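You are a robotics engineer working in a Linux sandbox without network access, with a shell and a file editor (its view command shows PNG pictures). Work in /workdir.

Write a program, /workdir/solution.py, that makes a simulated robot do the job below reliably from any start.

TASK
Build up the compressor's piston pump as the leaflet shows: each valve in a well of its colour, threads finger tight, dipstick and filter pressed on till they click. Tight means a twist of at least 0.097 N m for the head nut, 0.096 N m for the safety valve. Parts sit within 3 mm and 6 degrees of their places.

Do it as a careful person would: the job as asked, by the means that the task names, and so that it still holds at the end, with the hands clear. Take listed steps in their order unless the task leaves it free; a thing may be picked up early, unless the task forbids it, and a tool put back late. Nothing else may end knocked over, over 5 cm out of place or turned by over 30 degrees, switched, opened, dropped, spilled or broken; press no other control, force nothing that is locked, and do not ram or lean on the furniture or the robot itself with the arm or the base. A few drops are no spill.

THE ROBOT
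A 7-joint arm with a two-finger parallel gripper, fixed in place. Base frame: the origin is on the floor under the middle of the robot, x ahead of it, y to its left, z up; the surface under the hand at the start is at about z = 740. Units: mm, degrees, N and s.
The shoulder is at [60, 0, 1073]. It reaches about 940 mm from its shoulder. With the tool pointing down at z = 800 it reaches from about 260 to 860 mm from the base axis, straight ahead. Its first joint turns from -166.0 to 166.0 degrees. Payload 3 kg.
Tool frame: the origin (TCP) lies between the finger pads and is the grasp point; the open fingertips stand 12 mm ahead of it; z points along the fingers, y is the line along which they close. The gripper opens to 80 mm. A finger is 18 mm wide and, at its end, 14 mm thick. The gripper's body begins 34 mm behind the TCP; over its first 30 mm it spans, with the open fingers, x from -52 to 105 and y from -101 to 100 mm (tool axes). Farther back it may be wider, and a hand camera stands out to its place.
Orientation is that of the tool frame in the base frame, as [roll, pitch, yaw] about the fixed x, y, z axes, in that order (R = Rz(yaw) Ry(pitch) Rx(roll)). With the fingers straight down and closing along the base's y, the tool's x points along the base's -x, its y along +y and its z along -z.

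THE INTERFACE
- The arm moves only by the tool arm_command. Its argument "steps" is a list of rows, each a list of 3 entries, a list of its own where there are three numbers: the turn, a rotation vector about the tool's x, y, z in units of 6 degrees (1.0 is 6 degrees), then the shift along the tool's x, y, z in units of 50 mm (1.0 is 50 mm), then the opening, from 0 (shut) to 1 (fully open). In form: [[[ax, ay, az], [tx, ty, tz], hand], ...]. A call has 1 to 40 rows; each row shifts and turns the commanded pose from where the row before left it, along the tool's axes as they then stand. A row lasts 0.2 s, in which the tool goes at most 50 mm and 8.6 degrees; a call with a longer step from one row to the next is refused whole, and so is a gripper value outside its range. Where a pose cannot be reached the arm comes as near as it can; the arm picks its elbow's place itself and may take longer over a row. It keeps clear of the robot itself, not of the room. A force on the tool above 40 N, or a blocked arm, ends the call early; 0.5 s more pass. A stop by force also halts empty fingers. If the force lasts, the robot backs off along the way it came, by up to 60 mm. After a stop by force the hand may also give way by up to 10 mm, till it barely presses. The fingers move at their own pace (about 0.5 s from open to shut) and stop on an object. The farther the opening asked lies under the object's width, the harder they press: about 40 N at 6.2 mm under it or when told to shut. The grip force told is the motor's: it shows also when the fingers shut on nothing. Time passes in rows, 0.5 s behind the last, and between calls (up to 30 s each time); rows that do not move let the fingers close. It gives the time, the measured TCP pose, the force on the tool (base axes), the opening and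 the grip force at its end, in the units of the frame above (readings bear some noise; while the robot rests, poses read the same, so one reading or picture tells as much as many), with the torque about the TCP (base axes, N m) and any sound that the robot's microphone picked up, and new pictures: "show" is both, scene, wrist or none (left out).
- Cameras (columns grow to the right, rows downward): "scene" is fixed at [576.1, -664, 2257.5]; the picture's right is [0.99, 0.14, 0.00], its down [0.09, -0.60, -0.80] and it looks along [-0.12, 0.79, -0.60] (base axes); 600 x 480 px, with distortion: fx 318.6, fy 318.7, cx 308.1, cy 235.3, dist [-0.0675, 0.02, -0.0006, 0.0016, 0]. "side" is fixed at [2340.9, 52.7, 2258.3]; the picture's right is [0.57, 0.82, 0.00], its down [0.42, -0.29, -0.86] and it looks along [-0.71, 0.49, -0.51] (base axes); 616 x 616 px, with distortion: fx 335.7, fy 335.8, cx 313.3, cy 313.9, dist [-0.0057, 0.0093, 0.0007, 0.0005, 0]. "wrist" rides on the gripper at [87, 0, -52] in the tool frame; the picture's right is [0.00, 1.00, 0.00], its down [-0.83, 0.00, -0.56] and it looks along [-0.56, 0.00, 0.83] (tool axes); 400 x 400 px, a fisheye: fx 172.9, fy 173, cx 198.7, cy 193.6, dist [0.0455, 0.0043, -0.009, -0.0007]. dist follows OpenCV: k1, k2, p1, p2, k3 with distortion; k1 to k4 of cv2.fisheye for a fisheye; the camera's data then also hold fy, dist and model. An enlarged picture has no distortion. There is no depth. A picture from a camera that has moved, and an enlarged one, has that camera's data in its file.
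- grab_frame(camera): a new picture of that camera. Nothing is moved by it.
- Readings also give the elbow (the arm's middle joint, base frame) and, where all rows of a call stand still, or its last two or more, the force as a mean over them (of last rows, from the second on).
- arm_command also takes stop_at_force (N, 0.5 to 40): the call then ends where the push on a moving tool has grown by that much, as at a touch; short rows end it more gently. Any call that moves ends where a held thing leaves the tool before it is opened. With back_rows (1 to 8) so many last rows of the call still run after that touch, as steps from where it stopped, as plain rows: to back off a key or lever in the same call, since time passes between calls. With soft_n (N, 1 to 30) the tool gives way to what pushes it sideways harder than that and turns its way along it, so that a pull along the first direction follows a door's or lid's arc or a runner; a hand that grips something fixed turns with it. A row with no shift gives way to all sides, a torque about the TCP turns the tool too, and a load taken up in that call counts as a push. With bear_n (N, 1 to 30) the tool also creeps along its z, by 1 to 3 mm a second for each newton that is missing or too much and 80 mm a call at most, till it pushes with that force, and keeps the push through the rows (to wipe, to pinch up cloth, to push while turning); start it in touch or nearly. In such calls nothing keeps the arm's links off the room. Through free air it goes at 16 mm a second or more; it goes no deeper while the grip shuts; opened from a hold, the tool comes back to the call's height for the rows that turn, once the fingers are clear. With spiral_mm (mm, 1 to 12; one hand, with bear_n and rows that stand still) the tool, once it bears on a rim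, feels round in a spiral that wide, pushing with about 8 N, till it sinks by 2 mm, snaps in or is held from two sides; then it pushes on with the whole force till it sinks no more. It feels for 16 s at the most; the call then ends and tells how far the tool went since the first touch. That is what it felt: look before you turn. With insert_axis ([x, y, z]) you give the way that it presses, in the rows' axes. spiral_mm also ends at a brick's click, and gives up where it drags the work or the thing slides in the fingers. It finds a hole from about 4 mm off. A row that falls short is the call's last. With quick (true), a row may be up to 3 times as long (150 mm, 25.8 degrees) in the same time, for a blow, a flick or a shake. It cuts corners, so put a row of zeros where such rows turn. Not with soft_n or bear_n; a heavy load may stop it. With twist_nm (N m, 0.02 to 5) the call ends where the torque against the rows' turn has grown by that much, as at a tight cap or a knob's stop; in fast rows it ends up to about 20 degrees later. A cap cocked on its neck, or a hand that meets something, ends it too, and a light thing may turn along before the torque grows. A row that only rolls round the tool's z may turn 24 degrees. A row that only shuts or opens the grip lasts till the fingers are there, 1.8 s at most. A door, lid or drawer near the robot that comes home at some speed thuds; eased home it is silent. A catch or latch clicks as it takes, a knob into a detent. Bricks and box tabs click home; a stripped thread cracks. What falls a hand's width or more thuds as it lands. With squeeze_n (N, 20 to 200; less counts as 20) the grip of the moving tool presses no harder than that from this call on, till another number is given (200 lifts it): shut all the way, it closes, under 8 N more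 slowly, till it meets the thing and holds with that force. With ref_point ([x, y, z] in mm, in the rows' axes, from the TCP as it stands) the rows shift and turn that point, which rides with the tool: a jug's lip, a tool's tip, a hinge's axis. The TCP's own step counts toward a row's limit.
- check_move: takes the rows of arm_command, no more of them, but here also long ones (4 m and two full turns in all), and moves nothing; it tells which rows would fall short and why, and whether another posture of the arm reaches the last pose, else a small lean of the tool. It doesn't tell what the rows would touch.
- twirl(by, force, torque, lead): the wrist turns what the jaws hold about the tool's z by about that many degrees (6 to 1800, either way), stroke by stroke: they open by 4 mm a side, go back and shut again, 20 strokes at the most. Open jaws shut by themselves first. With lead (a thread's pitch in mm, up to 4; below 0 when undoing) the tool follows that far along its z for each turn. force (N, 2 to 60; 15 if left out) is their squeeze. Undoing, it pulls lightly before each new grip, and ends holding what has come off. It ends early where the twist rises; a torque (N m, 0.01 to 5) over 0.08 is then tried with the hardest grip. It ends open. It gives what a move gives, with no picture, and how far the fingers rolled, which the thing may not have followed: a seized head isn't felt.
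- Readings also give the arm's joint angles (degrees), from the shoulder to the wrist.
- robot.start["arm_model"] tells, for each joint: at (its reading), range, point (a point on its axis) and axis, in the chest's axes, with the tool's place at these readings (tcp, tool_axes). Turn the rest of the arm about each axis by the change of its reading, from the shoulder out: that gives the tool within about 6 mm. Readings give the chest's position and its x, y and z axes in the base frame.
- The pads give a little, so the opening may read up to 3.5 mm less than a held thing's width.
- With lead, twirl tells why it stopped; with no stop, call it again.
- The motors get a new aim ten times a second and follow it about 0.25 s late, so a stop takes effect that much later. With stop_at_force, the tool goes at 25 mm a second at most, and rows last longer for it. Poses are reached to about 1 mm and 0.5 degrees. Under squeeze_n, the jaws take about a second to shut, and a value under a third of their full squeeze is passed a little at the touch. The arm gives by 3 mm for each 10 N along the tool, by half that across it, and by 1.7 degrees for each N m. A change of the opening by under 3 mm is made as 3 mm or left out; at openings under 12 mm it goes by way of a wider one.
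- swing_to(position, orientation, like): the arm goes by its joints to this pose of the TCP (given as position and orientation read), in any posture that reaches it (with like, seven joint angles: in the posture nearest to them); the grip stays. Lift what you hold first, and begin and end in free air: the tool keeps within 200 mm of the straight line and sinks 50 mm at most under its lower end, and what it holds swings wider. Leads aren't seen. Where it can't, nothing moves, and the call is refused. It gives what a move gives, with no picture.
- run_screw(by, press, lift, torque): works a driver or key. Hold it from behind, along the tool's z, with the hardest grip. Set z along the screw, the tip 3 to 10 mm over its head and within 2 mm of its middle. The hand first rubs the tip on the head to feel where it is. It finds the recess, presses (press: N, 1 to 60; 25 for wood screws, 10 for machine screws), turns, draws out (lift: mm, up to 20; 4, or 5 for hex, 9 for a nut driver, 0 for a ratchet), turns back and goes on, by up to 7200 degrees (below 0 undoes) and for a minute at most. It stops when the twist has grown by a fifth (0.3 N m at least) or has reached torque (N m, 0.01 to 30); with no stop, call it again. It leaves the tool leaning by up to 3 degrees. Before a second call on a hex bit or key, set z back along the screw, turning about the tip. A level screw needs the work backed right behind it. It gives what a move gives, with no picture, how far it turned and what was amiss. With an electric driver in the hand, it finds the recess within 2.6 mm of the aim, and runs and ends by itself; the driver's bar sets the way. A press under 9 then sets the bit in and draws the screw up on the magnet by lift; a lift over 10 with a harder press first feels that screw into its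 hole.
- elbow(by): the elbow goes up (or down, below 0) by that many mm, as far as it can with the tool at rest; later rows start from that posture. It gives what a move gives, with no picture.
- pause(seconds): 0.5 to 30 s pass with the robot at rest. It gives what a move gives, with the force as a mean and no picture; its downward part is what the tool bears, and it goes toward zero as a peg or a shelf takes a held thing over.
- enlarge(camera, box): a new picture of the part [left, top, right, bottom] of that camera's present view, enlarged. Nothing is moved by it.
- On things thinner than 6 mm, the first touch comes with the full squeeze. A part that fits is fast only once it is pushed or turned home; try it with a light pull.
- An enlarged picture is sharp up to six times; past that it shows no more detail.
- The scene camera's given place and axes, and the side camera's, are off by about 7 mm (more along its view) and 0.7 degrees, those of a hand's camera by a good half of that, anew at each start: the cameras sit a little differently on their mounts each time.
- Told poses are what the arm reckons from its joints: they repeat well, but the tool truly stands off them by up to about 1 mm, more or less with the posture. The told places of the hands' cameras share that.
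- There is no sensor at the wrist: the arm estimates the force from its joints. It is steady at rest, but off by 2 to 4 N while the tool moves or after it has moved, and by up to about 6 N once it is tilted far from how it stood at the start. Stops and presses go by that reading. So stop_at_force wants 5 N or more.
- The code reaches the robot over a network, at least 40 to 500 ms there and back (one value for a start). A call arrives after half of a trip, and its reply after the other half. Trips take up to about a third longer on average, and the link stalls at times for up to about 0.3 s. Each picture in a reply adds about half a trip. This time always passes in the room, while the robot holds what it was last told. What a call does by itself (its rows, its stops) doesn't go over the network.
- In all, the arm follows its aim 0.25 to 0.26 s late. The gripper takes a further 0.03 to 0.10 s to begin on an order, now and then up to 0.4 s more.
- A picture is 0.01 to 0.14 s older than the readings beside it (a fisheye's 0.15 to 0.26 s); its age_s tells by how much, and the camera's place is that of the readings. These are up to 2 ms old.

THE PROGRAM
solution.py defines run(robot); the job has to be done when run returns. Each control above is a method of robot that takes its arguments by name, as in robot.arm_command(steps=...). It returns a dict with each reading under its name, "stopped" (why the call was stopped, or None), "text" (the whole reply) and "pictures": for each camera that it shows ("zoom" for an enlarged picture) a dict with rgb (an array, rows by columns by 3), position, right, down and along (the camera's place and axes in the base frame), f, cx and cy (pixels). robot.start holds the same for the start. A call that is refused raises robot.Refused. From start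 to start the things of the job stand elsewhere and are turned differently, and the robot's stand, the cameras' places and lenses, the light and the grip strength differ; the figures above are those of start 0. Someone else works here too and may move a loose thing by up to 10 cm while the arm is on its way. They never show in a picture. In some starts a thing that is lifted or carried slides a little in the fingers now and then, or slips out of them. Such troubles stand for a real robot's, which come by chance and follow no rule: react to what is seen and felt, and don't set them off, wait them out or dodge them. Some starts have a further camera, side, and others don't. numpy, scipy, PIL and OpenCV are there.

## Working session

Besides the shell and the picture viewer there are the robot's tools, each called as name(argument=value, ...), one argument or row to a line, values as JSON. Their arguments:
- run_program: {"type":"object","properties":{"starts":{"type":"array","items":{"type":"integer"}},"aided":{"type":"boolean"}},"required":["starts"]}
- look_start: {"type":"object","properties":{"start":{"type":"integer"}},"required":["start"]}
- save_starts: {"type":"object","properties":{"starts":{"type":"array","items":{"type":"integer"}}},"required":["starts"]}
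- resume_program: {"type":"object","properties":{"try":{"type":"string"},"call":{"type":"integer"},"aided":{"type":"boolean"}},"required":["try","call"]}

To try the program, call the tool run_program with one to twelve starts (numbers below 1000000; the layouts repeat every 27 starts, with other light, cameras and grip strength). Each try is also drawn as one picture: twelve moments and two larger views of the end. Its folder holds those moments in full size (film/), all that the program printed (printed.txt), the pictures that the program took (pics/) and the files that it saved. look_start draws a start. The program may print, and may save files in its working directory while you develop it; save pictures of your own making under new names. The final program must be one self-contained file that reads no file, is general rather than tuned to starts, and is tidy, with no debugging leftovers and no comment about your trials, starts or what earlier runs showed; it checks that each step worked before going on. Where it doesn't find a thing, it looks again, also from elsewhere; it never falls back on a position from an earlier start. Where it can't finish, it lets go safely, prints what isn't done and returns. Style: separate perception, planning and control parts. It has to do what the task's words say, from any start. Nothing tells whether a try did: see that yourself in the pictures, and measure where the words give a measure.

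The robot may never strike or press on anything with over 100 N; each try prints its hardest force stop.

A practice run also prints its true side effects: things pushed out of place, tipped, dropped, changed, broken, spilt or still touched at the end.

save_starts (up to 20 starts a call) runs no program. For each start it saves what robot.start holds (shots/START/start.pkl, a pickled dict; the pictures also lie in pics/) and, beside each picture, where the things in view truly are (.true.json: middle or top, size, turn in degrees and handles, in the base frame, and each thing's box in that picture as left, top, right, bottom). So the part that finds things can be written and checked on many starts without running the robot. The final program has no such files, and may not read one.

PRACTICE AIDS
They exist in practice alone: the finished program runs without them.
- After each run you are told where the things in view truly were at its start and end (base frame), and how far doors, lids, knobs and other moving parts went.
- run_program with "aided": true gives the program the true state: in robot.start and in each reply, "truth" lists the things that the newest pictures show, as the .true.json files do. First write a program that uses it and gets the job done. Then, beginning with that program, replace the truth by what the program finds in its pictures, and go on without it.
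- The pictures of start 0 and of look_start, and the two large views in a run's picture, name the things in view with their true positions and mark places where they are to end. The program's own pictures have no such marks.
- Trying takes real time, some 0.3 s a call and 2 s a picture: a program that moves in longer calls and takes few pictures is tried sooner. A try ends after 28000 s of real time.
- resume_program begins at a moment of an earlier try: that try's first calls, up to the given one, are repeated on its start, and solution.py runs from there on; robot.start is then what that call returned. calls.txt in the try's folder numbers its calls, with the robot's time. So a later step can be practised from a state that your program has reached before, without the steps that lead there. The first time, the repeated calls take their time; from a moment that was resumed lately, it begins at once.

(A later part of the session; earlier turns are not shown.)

```bash
cd /workdir; sed -n 315,362p src/e_planning.py; cat src/i_job.py src/h_hand.py
```

```text
        angles = self.kinematics.posture(tool) if room >= least else None
        if angles is None or self.kinematics.ascent(tool) is None:
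            return None
        points = self.kinematics.wrist_skin(angles)
        wrist_room = min(self.scene.room(points, 2 * self.AMPLE, part),
                         points[:, 2].min() - self.scene.level)
        if wrist_room < 3:
            return None
        return 6 * np.sqrt(np.clip(room, 0.01, wrist_room / 2)) - (abs(twist_of(tool) - EASY_TWIST) / 90) ** 3

    def rate_for_work(self, tool, opening, part, least=1.2):
        """Rates a pose in which the camera has to see the fingers, and by how the hand has fared there."""
        rating = self.rate(tool, opening, part, least)
        doubt = sum(3 + 6 * (tool.angle_to(other) < 20) for other in self.letdowns
                    if np.linalg.norm(other.p - tool.p) < 15)
        if rating is None or doubt > 9 or self.scene.covers(tool.p[None], tool @ CAMERA[0].pose.p, part)[0]:
            return None
        return rating - doubt

    def ways(self, part, choices):
        """The grasps that come from above, each with its cost and the part in the turns that suit it."""
        pose, period = part.pose, part.kind.period
        if period == ROUND:
            is_lying = abs(pose.R[2, 2]) < 0.94
            side = np.cross(Z, pose.R[:, 2]) if is_lying else self.scene.pump.pose.R[:, 1]
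            pose, period = pose @ Pose.level((0, 0, 0), bearing(side @ pose.R) - 90), 180 * is_lying
        guises = [Body(part.shape, guise) for guise in alike(pose, period)]
        verticals, found = np.array([guise.pose.R[2] for guise in guises]), []
        for grasp in choices:
            ups = verticals @ turn(grasp.skew * Z) @ grasp.pose.R @ turn(grasp.roll * X)
            slant = 0.06 if grasp.floor == 0 else 0.15 if grasp.skew else 0.4
            suits = (ups[:, 2] < -0.4) & (np.abs(ups[:, 1]) < slant)
            if suits.any():
                lean = np.degrees(np.arccos(min(1.0, -ups[suits, 2].mean())))
                roll = np.degrees(np.arcsin(np.abs(ups[suits, 1]).mean()))
                found.append((grasp.cost + lean / 4 + roll / 2, grasp, list(itertools.compress(guises, suits))))
        return found

    def taking(self, part, grasp, guises):
        """The rating of the best of these turns of a part for a grasp, and that one."""
        def rate(guise):
            tool = grasp.at(guise)
            if part.room(tool @ hand_skin(grasp.opening), 2) < 0.5:
                return None
            return self.rate_for_work(tool, grasp.opening, part)
        return best_of((rate(guise), guise) for guise in guises)

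    def stroke(self, step, seat):


# ======================================================================================
# The job
# ======================================================================================

class Job:
    """Goes through the leaflet's steps, and checks each before the next."""

    ROUNDS = 30

    def __init__(self, robot):
        self.scene, self.arm = Scene(), Arm(robot)
        self.eye, self.planner = Eye(robot, self.arm), Planner(self.arm.kinematics, self.scene)
        self.scout = Scout(self.arm, self.eye, self.scene, self.planner)
        self.hand = Hand(self.arm, self.eye, self.scene, self.planner)
        self.steps = leaflet_steps()
        self.part = None  # the part that is being worked on
        self.missed = None  # the kinds that have to be searched for, and where to begin

    def run(self):
        self.scout.find_pump()
        self.scout.search(BENCH_KINDS)
        for part, step in self.planner.awkward(self.steps):
            self.persist(step, functools.partial(self.clear_out, part, part.middle))
        while self.steps:
            self.persist(self.steps[0], self.fit)
            self.steps.pop(0)

    def persist(self, step, action):
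        """Repeats an action for a step till it says that it is done, and mends what goes wrong."""
        self.planner.letdowns.clear()
        for _ in range(self.ROUNDS):
            self.hand.goal = None
            try:
                if self.hand.part:
                    self.put_down(step)
                elif self.missed:
                    self.scout.search(*self.missed, self.levels(step))
                    self.missed = None
                elif action(step):
                    return
            except Trouble as trouble:
                print(f"The {step.kind.name}: {trouble}.")
                if self.hand.goal and type(trouble) is not Lost:
                    self.planner.letdowns.append(self.hand.goal)
                if isinstance(trouble, Missing):
                    self.scout.misses.append(self.part)
                if isinstance(trouble, Lost) and self.part in self.scene.loose:
                    self.lose()
        raise Unfinished(f"the {step.kind.name} could not be fitted")

    def lose(self):
        """Gives up the present part's place, and has it searched for where it was last."""
        arm, hand = self.arm, self.hand
        self.scene.forget(self.part)
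        self.missed = ([self.part.kind], arm.pose.p if hand.part else self.part.middle)
        if arm.opening_aim == 0:
            hand.open(max(hand.grasp.width, arm.opening) + 6)

    def seat_of(self, step):
        return self.scene.pump.pose @ Pose(step.seat)

    def levels(self, step):
        """The heights on the pump at which a step's part may come to lie."""
        tops = [part.pose.p[2] + 2 * part.shape.solids[0].half[2]
                for part in self.scene.fitted if part.kind.period == 360]
        deck = self.scene.pump.pose.p[2]
        levels = [self.seat_of(step).p[2] + step.kind.shape.low[2] + 3, max([deck, *tops]), deck + STUD_TOP]
        return [level for k, level in enumerate(levels) if all(abs(level - other) > 8 for other in levels[:k])]

    def clear_out(self, part, place, step):
        """Moves a part from its place to a better one while the pump is still low, if that can be done."""
        plan = part in self.scene.loose and apart(part.middle, place) < 10 and self.planner.moving(part, step)
        if plan:
            self.part = part
            self.hand.take(part, plan, step.squeeze)
        return not plan

    def put_down(self, step):
        hand, part = self.hand, self.hand.part
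        target = self.planner.placing(part, hand.held, hand.grasp.opening, step, self.seat_of(step))
        if target is None:
            raise Unfinished(f"there is no place to put the {part.kind.name} down")
        hand.set_down(target)
        if rests_so(part.kind, target, self.scene.level):
            part.pose = target.shifted((self.scene.level - part.bottom) * Z)
        else:
            self.lose()

    def fit(self, step):
        """Takes a step's part a stage further. Returns whether it then sits as it should."""
        hand, seat = self.hand, self.seat_of(step)
        if not self.scene.of_kind(step.kind):
            self.scene.strayed.add(step.kind)
            self.scout.search([step.kind])
        parts = sorted(self.scene.of_kind(step.kind), key=lambda part: abs(radius_of(part.pose.p) - 550))
        if not parts:
            raise Unfinished(f"no {step.kind.name} was found")
        self.part = min(parts, key=lambda part: step.height_in(seat, part.pose))
        height = step.height_in(seat, self.part.pose)
        if step.finish == "screw" and height < step.rest + 2:
            self.screw(step, seat, min(height, step.rest))
        elif step.finish != "lay" or height > SEATED:
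            self.part, plan = self.choose(parts, step, seat)
            if plan is None:
                self.draw_clear()
                return False
            hand.take(self.part, plan, step.squeeze)
            if plan.target is None:
                return False
            self.seat(step, plan.target)
        self.scout.inspect(self.part, step, seat)
        if step.height_in(seat, self.part.pose) > SEATED:
            raise Trouble("it does not sit in its place")
        self.scene.loose.remove(self.part)
        self.scene.fitted.append(self.part)
        return True

    def choose(self, parts, step, seat):
        """One of these parts and a plan for it, if possible one that takes it straight to its seat."""
        for planning in (functools.partial(self.planner.fitting, seat=seat), self.planner.moving):
            for part in parts:
                plan = planning(part, step)
                if plan:
                    return part, plan
        return parts[0], None

    def draw_clear(self):
        nudge = self.planner.nudging(self.part)
        if nudge is None:
            self.planner.letdowns.clear()
            raise Missing("the hand cannot get at it")
        self.hand.nudge(nudge)
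        self.planner.letdowns.append(nudge.tool)
        self.part.pose = self.part.pose.shifted(0.7 * nudge.shift)
        self.lose()

    def seat(self, step, target):
        """Brings the held part into its seat, finishes it as its step says, and lets go."""
        self.hand.insert(step, target)
        self.part.pose = target
        if step.finish == "screw":
            self.screw(step, target, step.rest)
            return
        if step.finish == "press":
            self.hand.press(target)
        self.hand.let_go(step.gap)

    def screw(self, step, target, height):
        self.part.pose = target
        try:
            self.hand.screw(step, target, height)
        except Trouble as trouble:
            self.hand.open(step.fitting[0].width + 2 * step.gap)
            is_there = self.scout.look_round_seat(self.part, step)
            raise (Trouble if is_there else Lost)(str(trouble)) from None

    def stand_down(self):
        """Puts down what the hand may hold, and leaves it high over the bench."""
        for action in (lambda: self.hand.part and self.put_down(self.steps[0]), self.arm.rise):
            try:
                action()
            except (Trouble, Unfinished) as trouble:
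                print(f"While standing down: {trouble}.")


def run(robot):
    job = Job(robot)
    try:
        job.run()
    except (Trouble, Unfinished) as trouble:
        print(f"Stopped: {trouble}.")
        print("Not done:", ", ".join(step.kind.name for step in job.steps))
    job.stand_down()


class Hand:
    """Takes parts, and lays, presses or screws them into their seats."""

    TRIES = [(0, 0), (0, 0), (0.7, 0), (-0.7, 0), (0, 0.7), (0, -0.7)]
    PITCH = 1.25
    HARDEST_PUSH = 32.0
    FINGER_TIGHT = 45.0  # the squeeze with which threads are turned

    def __init__(self, arm, eye, scene, planner):
        self.arm, self.eye, self.scene, self.planner = arm, eye, scene, planner
        self.part = self.grasp = self.held = None
        self.goal = None  # the pose that the hand has last gone for

    def take(self, part, plan, squeeze):
        """Looks at a part from close by, grips it and lifts it."""
        arm, grasp = self.arm, plan.grasp
        part.pose, self.grasp = plan.source, grasp
        self.goal = grasp.at(part)
        arm.rise()
        arm.opening_aim = min(grasp.opening, FULL_OPENING)
        arm.travel(self.goal.shifted(48 * Z))
        picture = self.eye.look(part.corners(), 12)
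        pose, agreement = part.measure([picture], 4, 6, self.scene.bodies(part))
        if agreement < 0.42:
            raise Missing("it is not where it was")
        part.pose = pose
        tool = grasp.at(part)
        if part.check_ends([picture]) or self.planner.rate(tool, grasp.opening, part, least=0.3) is None:
            raise Trouble("it has to be taken another way")
        self.reach_for(offset(tool, 0.7 * arm.lag(picture.tool)))
        arm.set_opening(0, squeeze)
        self.part, self.held = part, grasp.hold(part)
        if not arm.holds(grasp.width):
            raise Missing("the fingers did not get it")
        self.scene.replace(UNSEEN)
        arm.move(arm.aim.shifted(12 * Z), step=6)
        self.look_at_held(1.0)

    def reach_for(self, aim):
        """Brings the open fingers down round a part, and notes what they meet on the way."""
        arm = self.arm
        is_thin = self.grasp.floor == 0  # the fingertips then feel their way to what it lies on
        if arm.follow([aim.shifted(35 * Z), aim.shifted(3 * is_thin * Z)], step=4, rest=2, stop_at_force=10):
            if arm.pose.p[2] > aim.p[2] + 2.5:
                tips = arm.pose @ dots([0], np.array([-1, 1]) * (arm.opening / 2 + 7), FINGERTIP)
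                self.scene.fixtures += [Body(UNSEEN, Pose(tip)) for tip in tips]
                raise Lost("something is in the way of the fingers")
        elif is_thin:
            arm.follow([aim.shifted(-5 * Z)], step=0.5, rest=1, stop_at_force=6)
            arm.follow([arm.aim.shifted(-1.2 * Z)], rest=1)

    def carry(self, target):
        """Takes the held part, at a moderate pace, to somewhere over a pose."""
        goal = target @ self.held.inverse()
        way = self.planner.carrying(self.arm.aim, goal, self.part, self.held, self.grasp.width)
        if way is None:
            self.arm.travel(goal.shifted(45 * Z))
        else:
            self.arm.move(*way[1:], step=20, degrees=8.5)

    def look_at_held(self, reach):
        """Measures how the part sits between the fingers. Returns the tool's pose."""
        part, others = self.part, self.scene.bodies(self.part)
        if not self.arm.holds(self.grasp.width):
            raise Lost("it slipped out of the fingers")
        picture = self.eye.look(Body(part.shape, self.arm.pose @ self.held).corners(), 8)
        turns = (0, 30) if part.kind.period == 60 else (0,)
        guesses = [Body(part.shape, picture.tool @ self.held @ Pose.level((0, 0, 0), spin)) for spin in turns]
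        for reach in (reach, 2.5, 5):
            spread = np.array([min(3 * reach, 10), 0.5, min(5 * reach, 14), 1, 5 * reach, 1])
            pose, agreement = max((locate(guess, [picture], spread, others, picture.tool) for guess in guesses),
                                  key=lambda fit: fit[1])
            if agreement > 0.5:
                self.held = picture.tool.inverse() @ pose
                return picture.tool
        raise Trouble("it cannot be made out between the fingers")

    def look_at_host(self):
        """How far the pump's top layer shows to be off its known place, with the arm as it stands."""
        host = [self.scene.pump, *[part for part in self.scene.fitted if part.kind.period == 360]][-1]
        top = self.scene.pump.pose @ dots((-66, 66), (-28, 28), host.pose.p[2] - self.scene.pump.pose.p[2] + 20)
        picture = self.eye.look(top, 4)
        others = [*self.scene.bodies(self.part), Body(self.part.shape, picture.tool @ self.held)]
        others.remove(host)
        pose, agreement = refine(host, [picture], (1, 1, 1, 0, 0, 0.5), others)
        tag('host', off=pose.p - host.pose.p, agreement=agreement)
        return (pose.p - host.pose.p) * (1, 1, 0) * (agreement > 0.6 and apart(pose.p, host.pose.p) < 2.5)

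    def line_up(self, target, entry):
        """Brings the held part just over its entry. Returns the aim that takes it to the target."""
        lags = []
        for height, reach in ((10, 1.0), (4, 0.4)):
            aim = offset(target @ self.held.inverse(), np.mean(lags or [np.zeros(6)], axis=0))
            self.arm.follow([aim.shifted((entry + height) * Z)], step=5, rest=2, stop_at_force=12)
            lags.append(self.arm.lag(self.look_at_held(reach)))
        return offset(target @ self.held.inverse(), np.mean(lags, axis=0))

    def height_over(self, target):
        return (self.arm.pose @ self.held).p[2] - target.p[2]

    def insert(self, step, target):
        """Lowers the held part into its seat, and tries again a little aside where it catches."""
        arm, entry, rest = self.arm, step.entry, step.rest
        self.goal = target.shifted(rest * Z) @ self.held.inverse()
        self.carry(target.shifted((entry + 10) * Z))
        if entry < 15:
            target = target.shifted(self.look_at_host())
        for x, y in self.TRIES:
            aim = self.line_up(target.shifted((x, y, 0)), entry)
            if not self.planner.rate(target.shifted(rest * Z) @ self.held.inverse(), self.grasp.width, self.part, -1.5):
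                raise Trouble("it has slid too far in the fingers")
            arm.sounds = ""
            if not arm.follow([aim.shifted(max(rest, entry - 4) * Z)], step=1, rest=1, stop_at_force=8):
                arm.follow([aim.shifted(rest * Z)], step=2.5 if entry > 20 else 1, rest=2,
                           stop_at_force=14 if step.finish == "press" else 8)
            self.look_at_held(0.6)
            if self.height_over(target) < rest + step.sinks and apart((arm.pose @ self.held).p, target.p) < 2.5:
                return
            arm.move(arm.aim.shifted((entry + 30 - self.height_over(target)) * Z), step=8)
        raise Trouble("it does not go into its seat")

    def open(self, width, squeeze=200):
        self.part = None
        self.arm.set_opening(width, squeeze)

    def let_go(self, gap):
        self.open(self.grasp.width + 2 * gap)
        self.arm.move(self.arm.aim.shifted(55 * Z), step=12)

    def set_down(self, target):
        """Brings the held part to a pose on the bench, or just over it, and lets go."""
        tool = target @ self.held.inverse()
        self.carry(target)
        self.arm.follow([tool.shifted(6 * Z)], step=5, rest=1, stop_at_force=10)
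        self.arm.follow([tool], step=2, rest=2, stop_at_force=8)
        self.part.pose = target
        self.let_go(5.5)

    def nudge(self, nudge):
        """Moves a part along with the fingers together."""
        arm, self.goal = self.arm, nudge.tool
        arm.rise()
        self.open(2)
        arm.travel(nudge.tool.shifted(25 * Z))
        arm.follow([nudge.tool.shifted(-8 * nudge.bears * Z)], step=1.5, rest=1, stop_at_force=6)
        if nudge.bears:
            arm.follow([arm.aim.shifted(-3.5 * Z)], step=1, rest=1)
        arm.follow([arm.aim.shifted(nudge.shift)], step=3, rest=1, stop_at_force=25 if nudge.bears else 14)
        self.scene.replace(UNSEEN)
        arm.move(arm.aim.shifted(3 * Z - 3 * unit(nudge.shift)), arm.aim.shifted(30 * Z), step=10)

    def press(self, target):
        """Pushes the held part down ever harder till it clicks."""
        arm, start = self.arm, self.arm.aim
        for depth in np.arange(1.5, 26, 1.5):
            if arm.has_heard_a_click or arm.force[2] > self.HARDEST_PUSH:
                break
            if arm.follow([start.shifted(-depth * Z)]):
                break
        arm.follow([Pose(np.r_[start.p[:2], arm.pose.p[2]], start.R)], step=5, rest=2)
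        tag('press', clicked=arm.has_heard_a_click, depth=depth)
        if not arm.has_heard_a_click:
            self.look_at_held(1.0)
            if self.height_over(target) > 0.8:
                raise Trouble("it does not click home")

    def screw(self, step, target, height):
        """Turns a part down its thread from this height, stroke by stroke, and then tightens it."""
        arm, wide = self.arm, step.fitting[0].width + 2 * step.gap
        first, span = self.planner.stroke(step, target) or (None, 0)
        if first is None:
            raise OutOfReach("there is no room to turn it")
        is_poised = self.part is not None and arm.aim.angle_to(first) < 6
        lag = arm.lag(arm.pose) * (1, 1, 0, 1, 1, 0) * is_poised

        def at(angle, turned):
            lift = max(0.0, height - SCREW_LIFT - self.PITCH * turned / 360)
            return offset(first.nudged([0, 0, -lift, 0, 0, angle]), lag)

        if is_poised:
            pivot = Pose(target.p)
            arm.follow([pivot @ Pose.level(-0.4 * k * Z, -20 * k) @ pivot.inverse() @ arm.aim
                        for k in (1, 2, 3)], degrees=ROLL, rest=1)
            self.open(wide, self.FINGER_TIGHT)
            arm.move(at(0, 0), degrees=ROLL)
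        else:
            if self.part:
                self.let_go(step.gap)
            arm.rise()
            self.open(wide, self.FINGER_TIGHT)
            arm.travel(at(0, 0).shifted(25 * Z))
            arm.follow([at(0, 0)], step=4, rest=2, stop_at_force=10)
        for turned in range(span, int(360 * step.turns * height / step.rest) + 1, span):
            arm.stroke(at(span, turned), span, wide)
        twists = [0.0]
        while min(twists[-2:]) < step.twist and len(twists) < 20:
            twists.append(self.tighten([at(angle, np.inf) for angle in range(0, 61, 15)], step))
            tag('tight', twist=twists[-1])
        arm.move(arm.aim.shifted(55 * Z), step=12)
        if min(twists[-2:]) < step.twist:
            raise Trouble("it does not get tight")

    def tighten(self, poses, step):
        """Rolls the shut fingers through these poses. Returns the twist that the hexagon bore, in N m.

        A hexagon that stays behind forces the jaws apart, and its corners then have a known lever.
        """
        arm, width, widths, grips = self.arm, step.fitting[0].width, [], []
        arm.opening_aim = 0
        for pose in poses:
            arm.follow([pose], degrees=ROLL, rest=2)
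            widths.append(arm.opening)
            grips.append(arm.reply["finger_force"])
        arm.set_opening(width + 2 * step.gap, self.FINGER_TIGHT)
        arm.move(poses[0], degrees=ROLL)
        lever = 0.7 * width / np.sqrt(3)
        return lever * min(grips[1:]) / 1000 if np.ptp(widths[1:]) > 0.06 * width else 0.0
```

```bash
cd /workdir; cat src/g_scout.py src/f_control.py
```

```text
class Scout:
    """Takes the hand camera where it has to look, and keeps the scene up to date."""

    WIDE = (99, 90, 299, 290)
    FINGERS = (105, 170, 295, 340)
    ROUND_THE_PUMP = [(-390, -110), (-390, 130), (-130, 150), (-130, -140),
                      (130, -140), (130, 150), (390, 130), (390, -110)]
    FARTHER_OUT = [(600, 0), (260, 0), (0, 120), (0, -120), (-260, 0), (-600, 0)]
    SURE, POSSIBLE = 0.45, 0.25  # how well a thing has to fit its pictures

    def __init__(self, arm, eye, scene, planner):
        self.arm, self.eye, self.scene, self.planner = arm, eye, scene, planner
        self.doubts = []  # things that were made out but poorly, each with how well it fitted
        self.misses = []  # things that were not there when the hand came for them

    def view(self, picture):
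        return View(picture, self.scene.colour, self.scene.level)

    def go_to(self, tool):
        """Takes the open hand to a pose. Returns whether it got there."""
        self.arm.rise()
        if self.arm.opening_aim < FULL_OPENING:
            self.arm.set_opening(FULL_OPENING)
        try:
            self.arm.travel(tool)
        except OutOfReach:
            return False
        return True

    def overlook(self, target, twist=0.0):
        """A wide picture of the bench round a point, or None where the arm cannot get one."""
        spot = polar_pose(bearing(target - SHOULDER), np.clip(radius_of(target), 400, 850), self.scene.level)
        tool = self.planner.viewpoint(spot.p, self.eye.mount, twist)
        return self.eye.zoom(self.WIDE) if tool and self.go_to(tool) else None

    def close_pictures(self, thing, margin):
        return [self.eye.look(thing.corners(), margin)
                for tool in self.planner.closeups(thing) if self.go_to(tool)]

    def find_pump(self):
        """Finds the pump, and with it the bench's height and how the camera sits on the hand."""
        middle = bearing(self.arm.pose.p - SHOULDER) / 2
        pictures = []
        for angle in sorted(range(-60, 121, 30), key=lambda angle: abs(angle - middle)):
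            target = polar_pose(angle, 550, 0).p
            for least in (0.4, 0.6):
                picture = self.overlook(target)
                if picture is None:
                    break
                if least < 0.5:
                    self.eye.mount = rough_mount(self.eye.zoom(self.FINGERS))[0]
                    picture.camera = picture.tool @ self.eye.mount
                pictures.append(picture)
                self.scene.colour = bench_colour(pictures)
                likeness, pose = best_of(self.view(picture).spot(PUMP_KIND.looks[0], self.scene.level))
                if pose is None or likeness < least:
                    break
                target = pose.p
            else:
                fits = [locate(Body(PUMP, guess), [picture], (12, 12, 3, 0, 0, 5), slack=2.5)
                        for guess in alike(pose, 180)]
                fits.sort(key=lambda fit: -fit[1])
                if any(self.measure_pump(pose) for pose, agreement in fits if agreement > 0.4):
                    return
        raise Trouble("the pump was not found")

    def measure_pump(self, pose):
        """Looks at the pump from four sides. Returns whether it is there and faces that way."""
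        fingers = [self.eye.look(self.arm.pose @ (dots((-9, 9), (40 * side, 54 * side), 3) + z * Z), 4)
                   for side in (1, -1) for z in [np.array([[-9], [9], [9], [-9]])]]
        outline = pose @ np.vstack([dots((-70, 70), (-30, 30), 0), dots((-70, 70), (-30, 30), 50), OIL_HOLE])
        pictures = [self.eye.look(outline)
                    for azimuth in bearing(pose.p - SHOULDER) + np.array([-50, 20, 90, 160])
                    if self.go_to(Pose(pose.p + 175 * Z + 35 * heading(azimuth), fingers_down(azimuth)))]
        if len(pictures) < 2:
            return False
        pose = locate(Body(PUMP, pose), pictures, (4, 4, 5, 0, 0, 2))[0]
        mount, pose, agreement = calibrate(self.eye.mount, pose, fingers, pictures)
        reversed_agreement = refine(Body(PUMP, alike(pose, 180)[1]), pictures, (1, 1, 1, 0, 0, 1))[1]
        tag('pumpag', ag=agreement[:len(pictures)].mean(), rev=reversed_agreement)
        if agreement[:len(pictures)].mean() < max(0.5, reversed_agreement):
            return False
        self.eye.mount, self.scene.level = mount, pose.p[2] - DECK_HEIGHT
        self.scene.pump = Body(PUMP, pose)
        self.scene.fixtures.append(self.scene.pump)
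        return True

    def is_new(self, thing, eye):
        """Whether a thing is lacking, and is not a known one seen again."""
        scene = self.scene
        return (scene.lacks(thing.kind) and not scene.knows(thing, eye)
                and not scene.covers(thing.middle[None] + 2.5 * Z, eye)[0])

    def looks_of(self, kind):
        return kind.looks if kind in self.scene.strayed or kind is LEAFLET_KIND else kind.looks[:1]

    def sightings(self, view, kinds, level):
        """What seems to show of these kinds at a level, the likeliest first."""
        scene, eye = self.scene, view.picture.camera.p

        def is_open(points):
            is_borne = level == scene.level or scene.pump.distance(points * (1, 1, 0) + scene.level * Z) < 1
            return is_borne & (apart(points, SHOULDER) < 1150) & ~scene.covers(points + 3 * Z, eye)
        found = [(likeness, Thing(kind.shape, pose, kind)) for kind in kinds for look in self.looks_of(kind)
                 for likeness, pose in view.spot(look, level, kind.count + 2, is_open)
                 if likeness > (0.55 if kind in scene.strayed else 0.72)]
        return sorted(found, key=lambda pair: -pair[0])

    def examine(self, target, twist, levels):
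        """Looks at these levels round a point for the things whose places are not known."""
        scene, picture = self.scene, self.overlook(target, twist)
        if picture is None:
            return
        view, eye, strays, tried = self.view(picture), picture.camera.p, [], []
        scene.map_bench(view)
        for level in levels:
            kinds = [kind for kind in BENCH_KINDS
                     if scene.lacks(kind) and (level == scene.level or kind in scene.strayed)]
            for likeness, thing in self.sightings(view, kinds, level):
                kind, middle = thing.kind, thing.middle
                if not self.is_new(thing, eye) or any(
                        other.kind is kind and np.linalg.norm(other.middle - middle) < 10 for other in tried):
                    continue
                if kind is LEAFLET_KIND:
                    behind = scene.pump.pose.inverse() @ thing.pose
                    if likeness > 0.87 and behind.p[1] > 100 and abs(behind.yaw) < 20:
                        scene.add(thing)
                    continue
                tried.append(thing)
                zoom = self.view(self.eye.look(thing.corners(), 14))
                fit, thing = make_out(kind, self.looks_of(kind), [zoom], level, middle, scene.bodies())
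                tag('confirm', kind=kind.name, wide=likeness, fit=fit, at=middle, level=level)
                if kind in scene.strayed and fit > 0.6 * self.POSSIBLE:
                    strays.append((fit, thing, level))
                else:
                    self.take_in(fit, thing, view)
        for fit, thing, level in sorted(strays, key=lambda stray: -stray[0])[:3]:
            if self.is_new(thing, eye):
                self.take_in(*self.study(fit, thing, level), view)

    def study(self, fit, thing, level):
        """Makes a thing out anew from close by, where the arm can get there."""
        kind, pictures = thing.kind, self.close_pictures(thing, 30)
        if pictures:
            views = [self.view(picture) for picture in pictures]
            fit, thing = make_out(kind, kind.looks, views, level, thing.middle, self.scene.bodies())
            if thing:
                thing.check_ends(pictures)
        return fit, thing

    def take_in(self, fit, thing, view):
        """Adds a thing that shows in a view to the scene or to the doubts, as well as it fits."""
        scene = self.scene
        if thing is None or scene.knows(thing, thing.middle + Z):
            return
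        fit -= 0.1 * sum(miss.kind is thing.kind and np.linalg.norm(miss.middle - thing.middle) < 5
                         for miss in self.misses)
        if fit > self.SURE:
            self.accept(thing, view)
        elif fit > self.POSSIBLE:
            self.doubts.append((fit, thing, view))

    def accept(self, thing, view):
        scene = self.scene
        scene.add(thing)
        if thing.kind is SAFETY_KIND and thing.pose.tilt < 10 and abs(thing.bottom - scene.level - 31) < 8:
            scene.replace(BLOCK, block_under(thing, view, scene.level))

    def search(self, kinds, near=None, levels=()):
        """Looks till nothing of these kinds lacks: near a point, at these levels on the pump, and all over.

        What is still lacking then is taken to be the likeliest of the things that were in doubt.
        """
        scene, self.doubts = self.scene, []
        bench, pump = [scene.level], scene.pump.pose
        spots = [pump @ (x, y, 0) for x, y in self.ROUND_THE_PUMP]
        looks = []
        if near is not None:
            spots.sort(key=lambda spot: apart(spot, near))
            looks = [(near, twist, bench) for twist in (0, 135)]
            place = 0 if apart(near, pump.p) < 70 else 2
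            looks[place:place] = [(pump.p, twist, levels) for twist in (0, 135)]
        looks += [(spot, 0, bench) for spot in spots + [pump @ (x, y, 0) for x, y in self.FARTHER_OUT]]
        looks += [(spot, 135, bench) for spot in spots]
        for look in looks:
            if any(map(scene.lacks, kinds)):
                self.examine(*look)
        for _, thing, view in sorted(self.doubts, key=lambda doubt: -doubt[0]):
            if self.is_new(thing, thing.middle + 3 * Z) and not scene.displaced_by(thing):
                self.accept(thing, view)

    def inspect(self, part, step, seat):
        """Measures where a part that was let go in its seat has come to sit, if it can be made out."""
        picture = self.eye.look(part.corners(), 10)
        pose, agreement = locate(part, [picture], (1, 1, 4, 2, 2, step.spin), self.scene.bodies(part))
        tag('inspect', off=np.r_[(seat.inverse() @ pose).p, pose.tilt], agreement=agreement)
        if agreement < 0.5 or step.height_in(seat, pose) > SEATED:
            self.look_round_seat(part, step)

    def look_round_seat(self, part, step):
        """Measures from two sides a part that is in its seat or caught over it. Returns whether it could."""
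        pictures, others = self.close_pictures(part, 16), self.scene.bodies(part)
        guesses = [(0, 2), *[(height, 15) for height in np.arange(3, step.entry + 3, 8)]]
        fits = [locate(Body(part.shape, part.pose.shifted(height * Z)), pictures,
                       (2, 2, 6, tilt, tilt, step.spin), others) for height, tilt in guesses]
        agreement, pose = best_of((agreement, pose) for pose, agreement in fits
                                  if agreement > 0.5 and pose.p[2] > part.pose.p[2] - 3)
        tag('inspect', off=np.r_[(part.pose.inverse() @ (pose or part.pose)).p, (pose or part.pose).tilt], agreement=agreement or 0)
        if pose:
            part.pose = pose
            part.check_ends(pictures)
        return pose is not None


# ======================================================================================
# Control
# ======================================================================================

ROLL = 23.0  # the most that the hand rolls about its fingers in one row


class Trouble(Exception):
    """A step did not go as planned."""


class Lost(Trouble):
    """A part is not where it was thought to be."""


class Missing(Lost):
    """The hand came for a part in vain."""


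class Unfinished(Exception):
    """The job cannot be taken any further."""


class OutOfReach(Trouble):
    """The arm cannot get to a pose."""


def rows_through(start, poses, opening, step=40.0, degrees=8.0):
    """The rows of arm_command that take the tool straight from one pose to the next."""
    rows = []
    for goal in poses:
        rotation = turn_vector(start.R.T @ goal.R)
        count = max(1, int(np.ceil(max(np.linalg.norm(goal.p - start.p) / step,
                                       np.linalg.norm(rotation) / degrees))))
        for k in range(count):
            shift = (start.R @ turn(rotation * k / count)).T @ (goal.p - start.p) / count
            rows.append([(rotation / count / 6).tolist(), (shift / 50).tolist(),
                         float(opening / FULL_OPENING)])
        start = goal
    return rows


class Arm:
    """Moves the tool and the fingers, and keeps the latest readings."""

    def __init__(self, robot):
        self.robot, self.kinematics = robot, Kinematics(robot.start)
        self.sounds = ""
        self.read(robot.start)
        self.aim = self.pose
        self.opening_aim = FULL_OPENING

    def read(self, reply):
        self.reply = reply
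        axes = Rotation.from_euler("xyz", reply["orientation"], degrees=True).as_matrix()
        self.pose = Pose(reply["position"], axes)
        self.opening = reply["opening"]
        self.force = np.array(reply["ft_force"])
        self.sounds += str(reply.get("heard") or "")

    def call(self, control, **arguments):
        """Runs a control that moves the arm. Returns why it was stopped, or None."""
        try:
            self.read(control(**arguments))
        except self.robot.Refused as refusal:
            self.aim = self.pose
            raise OutOfReach(f"a move was refused: {refusal}") from None
        stopped = self.reply["stopped"] or ("it fell short" if "out of reach" in self.reply["text"] else None)
        if stopped:
            self.aim = self.pose
            if "left the tool" in stopped:
                raise Lost("it slipped out of the fingers")
        return stopped

    def send(self, rows, **options):
        for first in range(0, len(rows), 40):
            stopped = self.call(self.robot.arm_command, steps=rows[first:first + 40], show="none", **options)
            if stopped:
                return stopped
        return None

    def follow(self, poses, step=40.0, degrees=8.0, rest=0, **options):
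        """Goes through these poses. Returns why it was stopped, or None."""
        start, self.aim = self.aim, poses[-1]
        poses = [*poses] + [poses[-1]] * rest
        return self.send(rows_through(start, poses, self.opening_aim, step, degrees), **options)

    def move(self, *poses, **options):
        """Goes through these poses in free air."""
        stopped = self.follow(poses, rest=2, **options)
        miss, twist = np.linalg.norm(self.pose.p - self.aim.p), self.pose.angle_to(self.aim)
        if miss > 2.5 or twist > 1.5:
            self.aim = self.pose
        if stopped or miss > 12 or twist > 5:
            raise Trouble(f"the arm did not get through: {stopped or 'it fell short'}")

    def rise(self):
        if self.pose.p[2] < ALOFT - 20:
            way = self.kinematics.ascent(self.aim)
            self.follow(way[:2] if way else [self.aim.shifted((ALOFT - self.aim.p[2]) * Z)], rest=2)
            self.aim = self.pose
        if self.pose.p[2] < ALOFT - 70:
            raise Trouble("the arm did not get up")

    def swing_to(self, goal, angles):
        axes = goal.R @ turn((0.01, 0.01, 0))  # roll and yaw are not defined at a pitch of just 90
        orientation = Rotation.from_matrix(axes).as_euler("xyz", degrees=True)
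        stopped = self.call(self.robot.swing_to, position=goal.p.tolist(),
                            orientation=orientation.tolist(), like=angles.tolist())
        self.aim = self.pose
        if stopped:
            raise Trouble(f"the arm did not get through: {stopped}")

    def travel(self, goal):
        """Goes up, across and down again, and arrives with the elbow up."""
        way = self.kinematics.ascent(goal)
        if way is None:
            raise OutOfReach("a pose is out of reach")
        clear, above, angles = way
        self.rise()
        try:
            self.swing_to(above, angles)
        except OutOfReach:
            for angle in np.linspace(bearing(self.pose.p - SHOULDER), angles[0], 4):
                via = polar_pose(angle, 520, ALOFT + 50, EASY_TWIST)
                self.swing_to(via, self.kinematics.posture(via))
            self.swing_to(above, angles)
        if np.linalg.norm(goal.p - above.p) > 1:
            self.move(clear, goal)

    def lag(self, pose):
        """What has to be added to an aim for the tool to be there, if it now has this pose."""
        return np.r_[self.aim.p - pose.p, turn_vector(self.aim.R @ pose.R.T)]

    def set_opening(self, width, squeeze=200):
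        self.opening_aim = min(width, FULL_OPENING)
        self.follow([self.aim], rest=2, squeeze_n=squeeze)

    def stroke(self, end, angle, opening):
        """Shuts the fingers, rolls by an angle to a pose, opens them and rolls back."""
        start, self.aim, self.opening_aim = self.aim, Pose(end.p, self.aim.R), opening
        halfway = end @ Pose.level((0, 0, 0), -angle / 2)
        rows = rows_through(start, [start, halfway, end, end], 0, degrees=ROLL)
        rows += rows_through(end, [end, halfway, self.aim, self.aim], opening, degrees=ROLL)
        stopped = self.send(rows)
        if stopped:
            raise Trouble(f"a stroke did not get through: {stopped}")

    @property
    def has_heard_a_click(self):
        return "snap" in self.sounds or "click" in self.sounds

    def holds(self, width):
        return self.opening_aim == 0 and abs(self.opening - width + 0.5) < 4


def offset(pose, lag):
    return Pose(pose.p + lag[:3], turn(lag[3:]) @ pose.R)


class Eye:
    """Takes pictures with the hand camera."""

    def __init__(self, robot, arm):
        self.robot, self.arm = robot, arm
        self.lens = robot.start["pictures"]["wrist"]
        self.told_mounts = [arm.pose.inverse() @ self.told_pose(self.lens)]
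        self.mount = self.told_mounts[0]

    @staticmethod
    def told_pose(data):
        axes = np.array([data["right"], data["down"], data["along"]]).T
        return Pose(data["position"], Rotation.from_matrix(axes).as_matrix())

    def look(self, points, margin=6.0):
        """An enlarged picture of these points, with a margin in pixels of the plain picture."""
        rays = (self.arm.pose @ self.mount).inverse() @ np.atleast_2d(points)
        angle = np.arctan2(np.linalg.norm(rays[:, :2], axis=1), rays[:, 2])
        angle = angle * (1 + sum(k * angle ** (2 * n + 2) for n, k in enumerate(self.lens["dist"])))
        centre = np.array([self.lens["cx"], self.lens["cy"]])
        pixels = np.clip(self.lens["f"] * angle[:, None] * unit(rays[:, :2]), -140, 140) + centre
        half = np.clip(np.ptp(pixels, axis=0).max() / 2 + margin, 28, 110)
        middle = np.clip((pixels.min(0) + pixels.max(0)) / 2, centre - 150 + half, centre + 150 - half)
        return self.zoom(np.r_[middle - half, middle + half])

    def zoom(self, box):
        data = self.robot.enlarge(camera="wrist", box=[float(b) for b in box])["pictures"]["zoom"]
        told = self.told_pose(data)
        if len(self.told_mounts) < 12:
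            self.told_mounts.append(self.arm.pose.inverse() @ told)
        axes = Rotation.from_matrix([mount.R for mount in self.told_mounts]).mean().as_matrix()
        told_mount = Pose(np.mean([mount.p for mount in self.told_mounts], axis=0), axes)
        opening = self.arm.opening if self.arm.opening < FULL_OPENING - 1 else FULL_OPENING - 0.1
        return Picture(data, told @ told_mount.inverse(), self.mount, opening)
```

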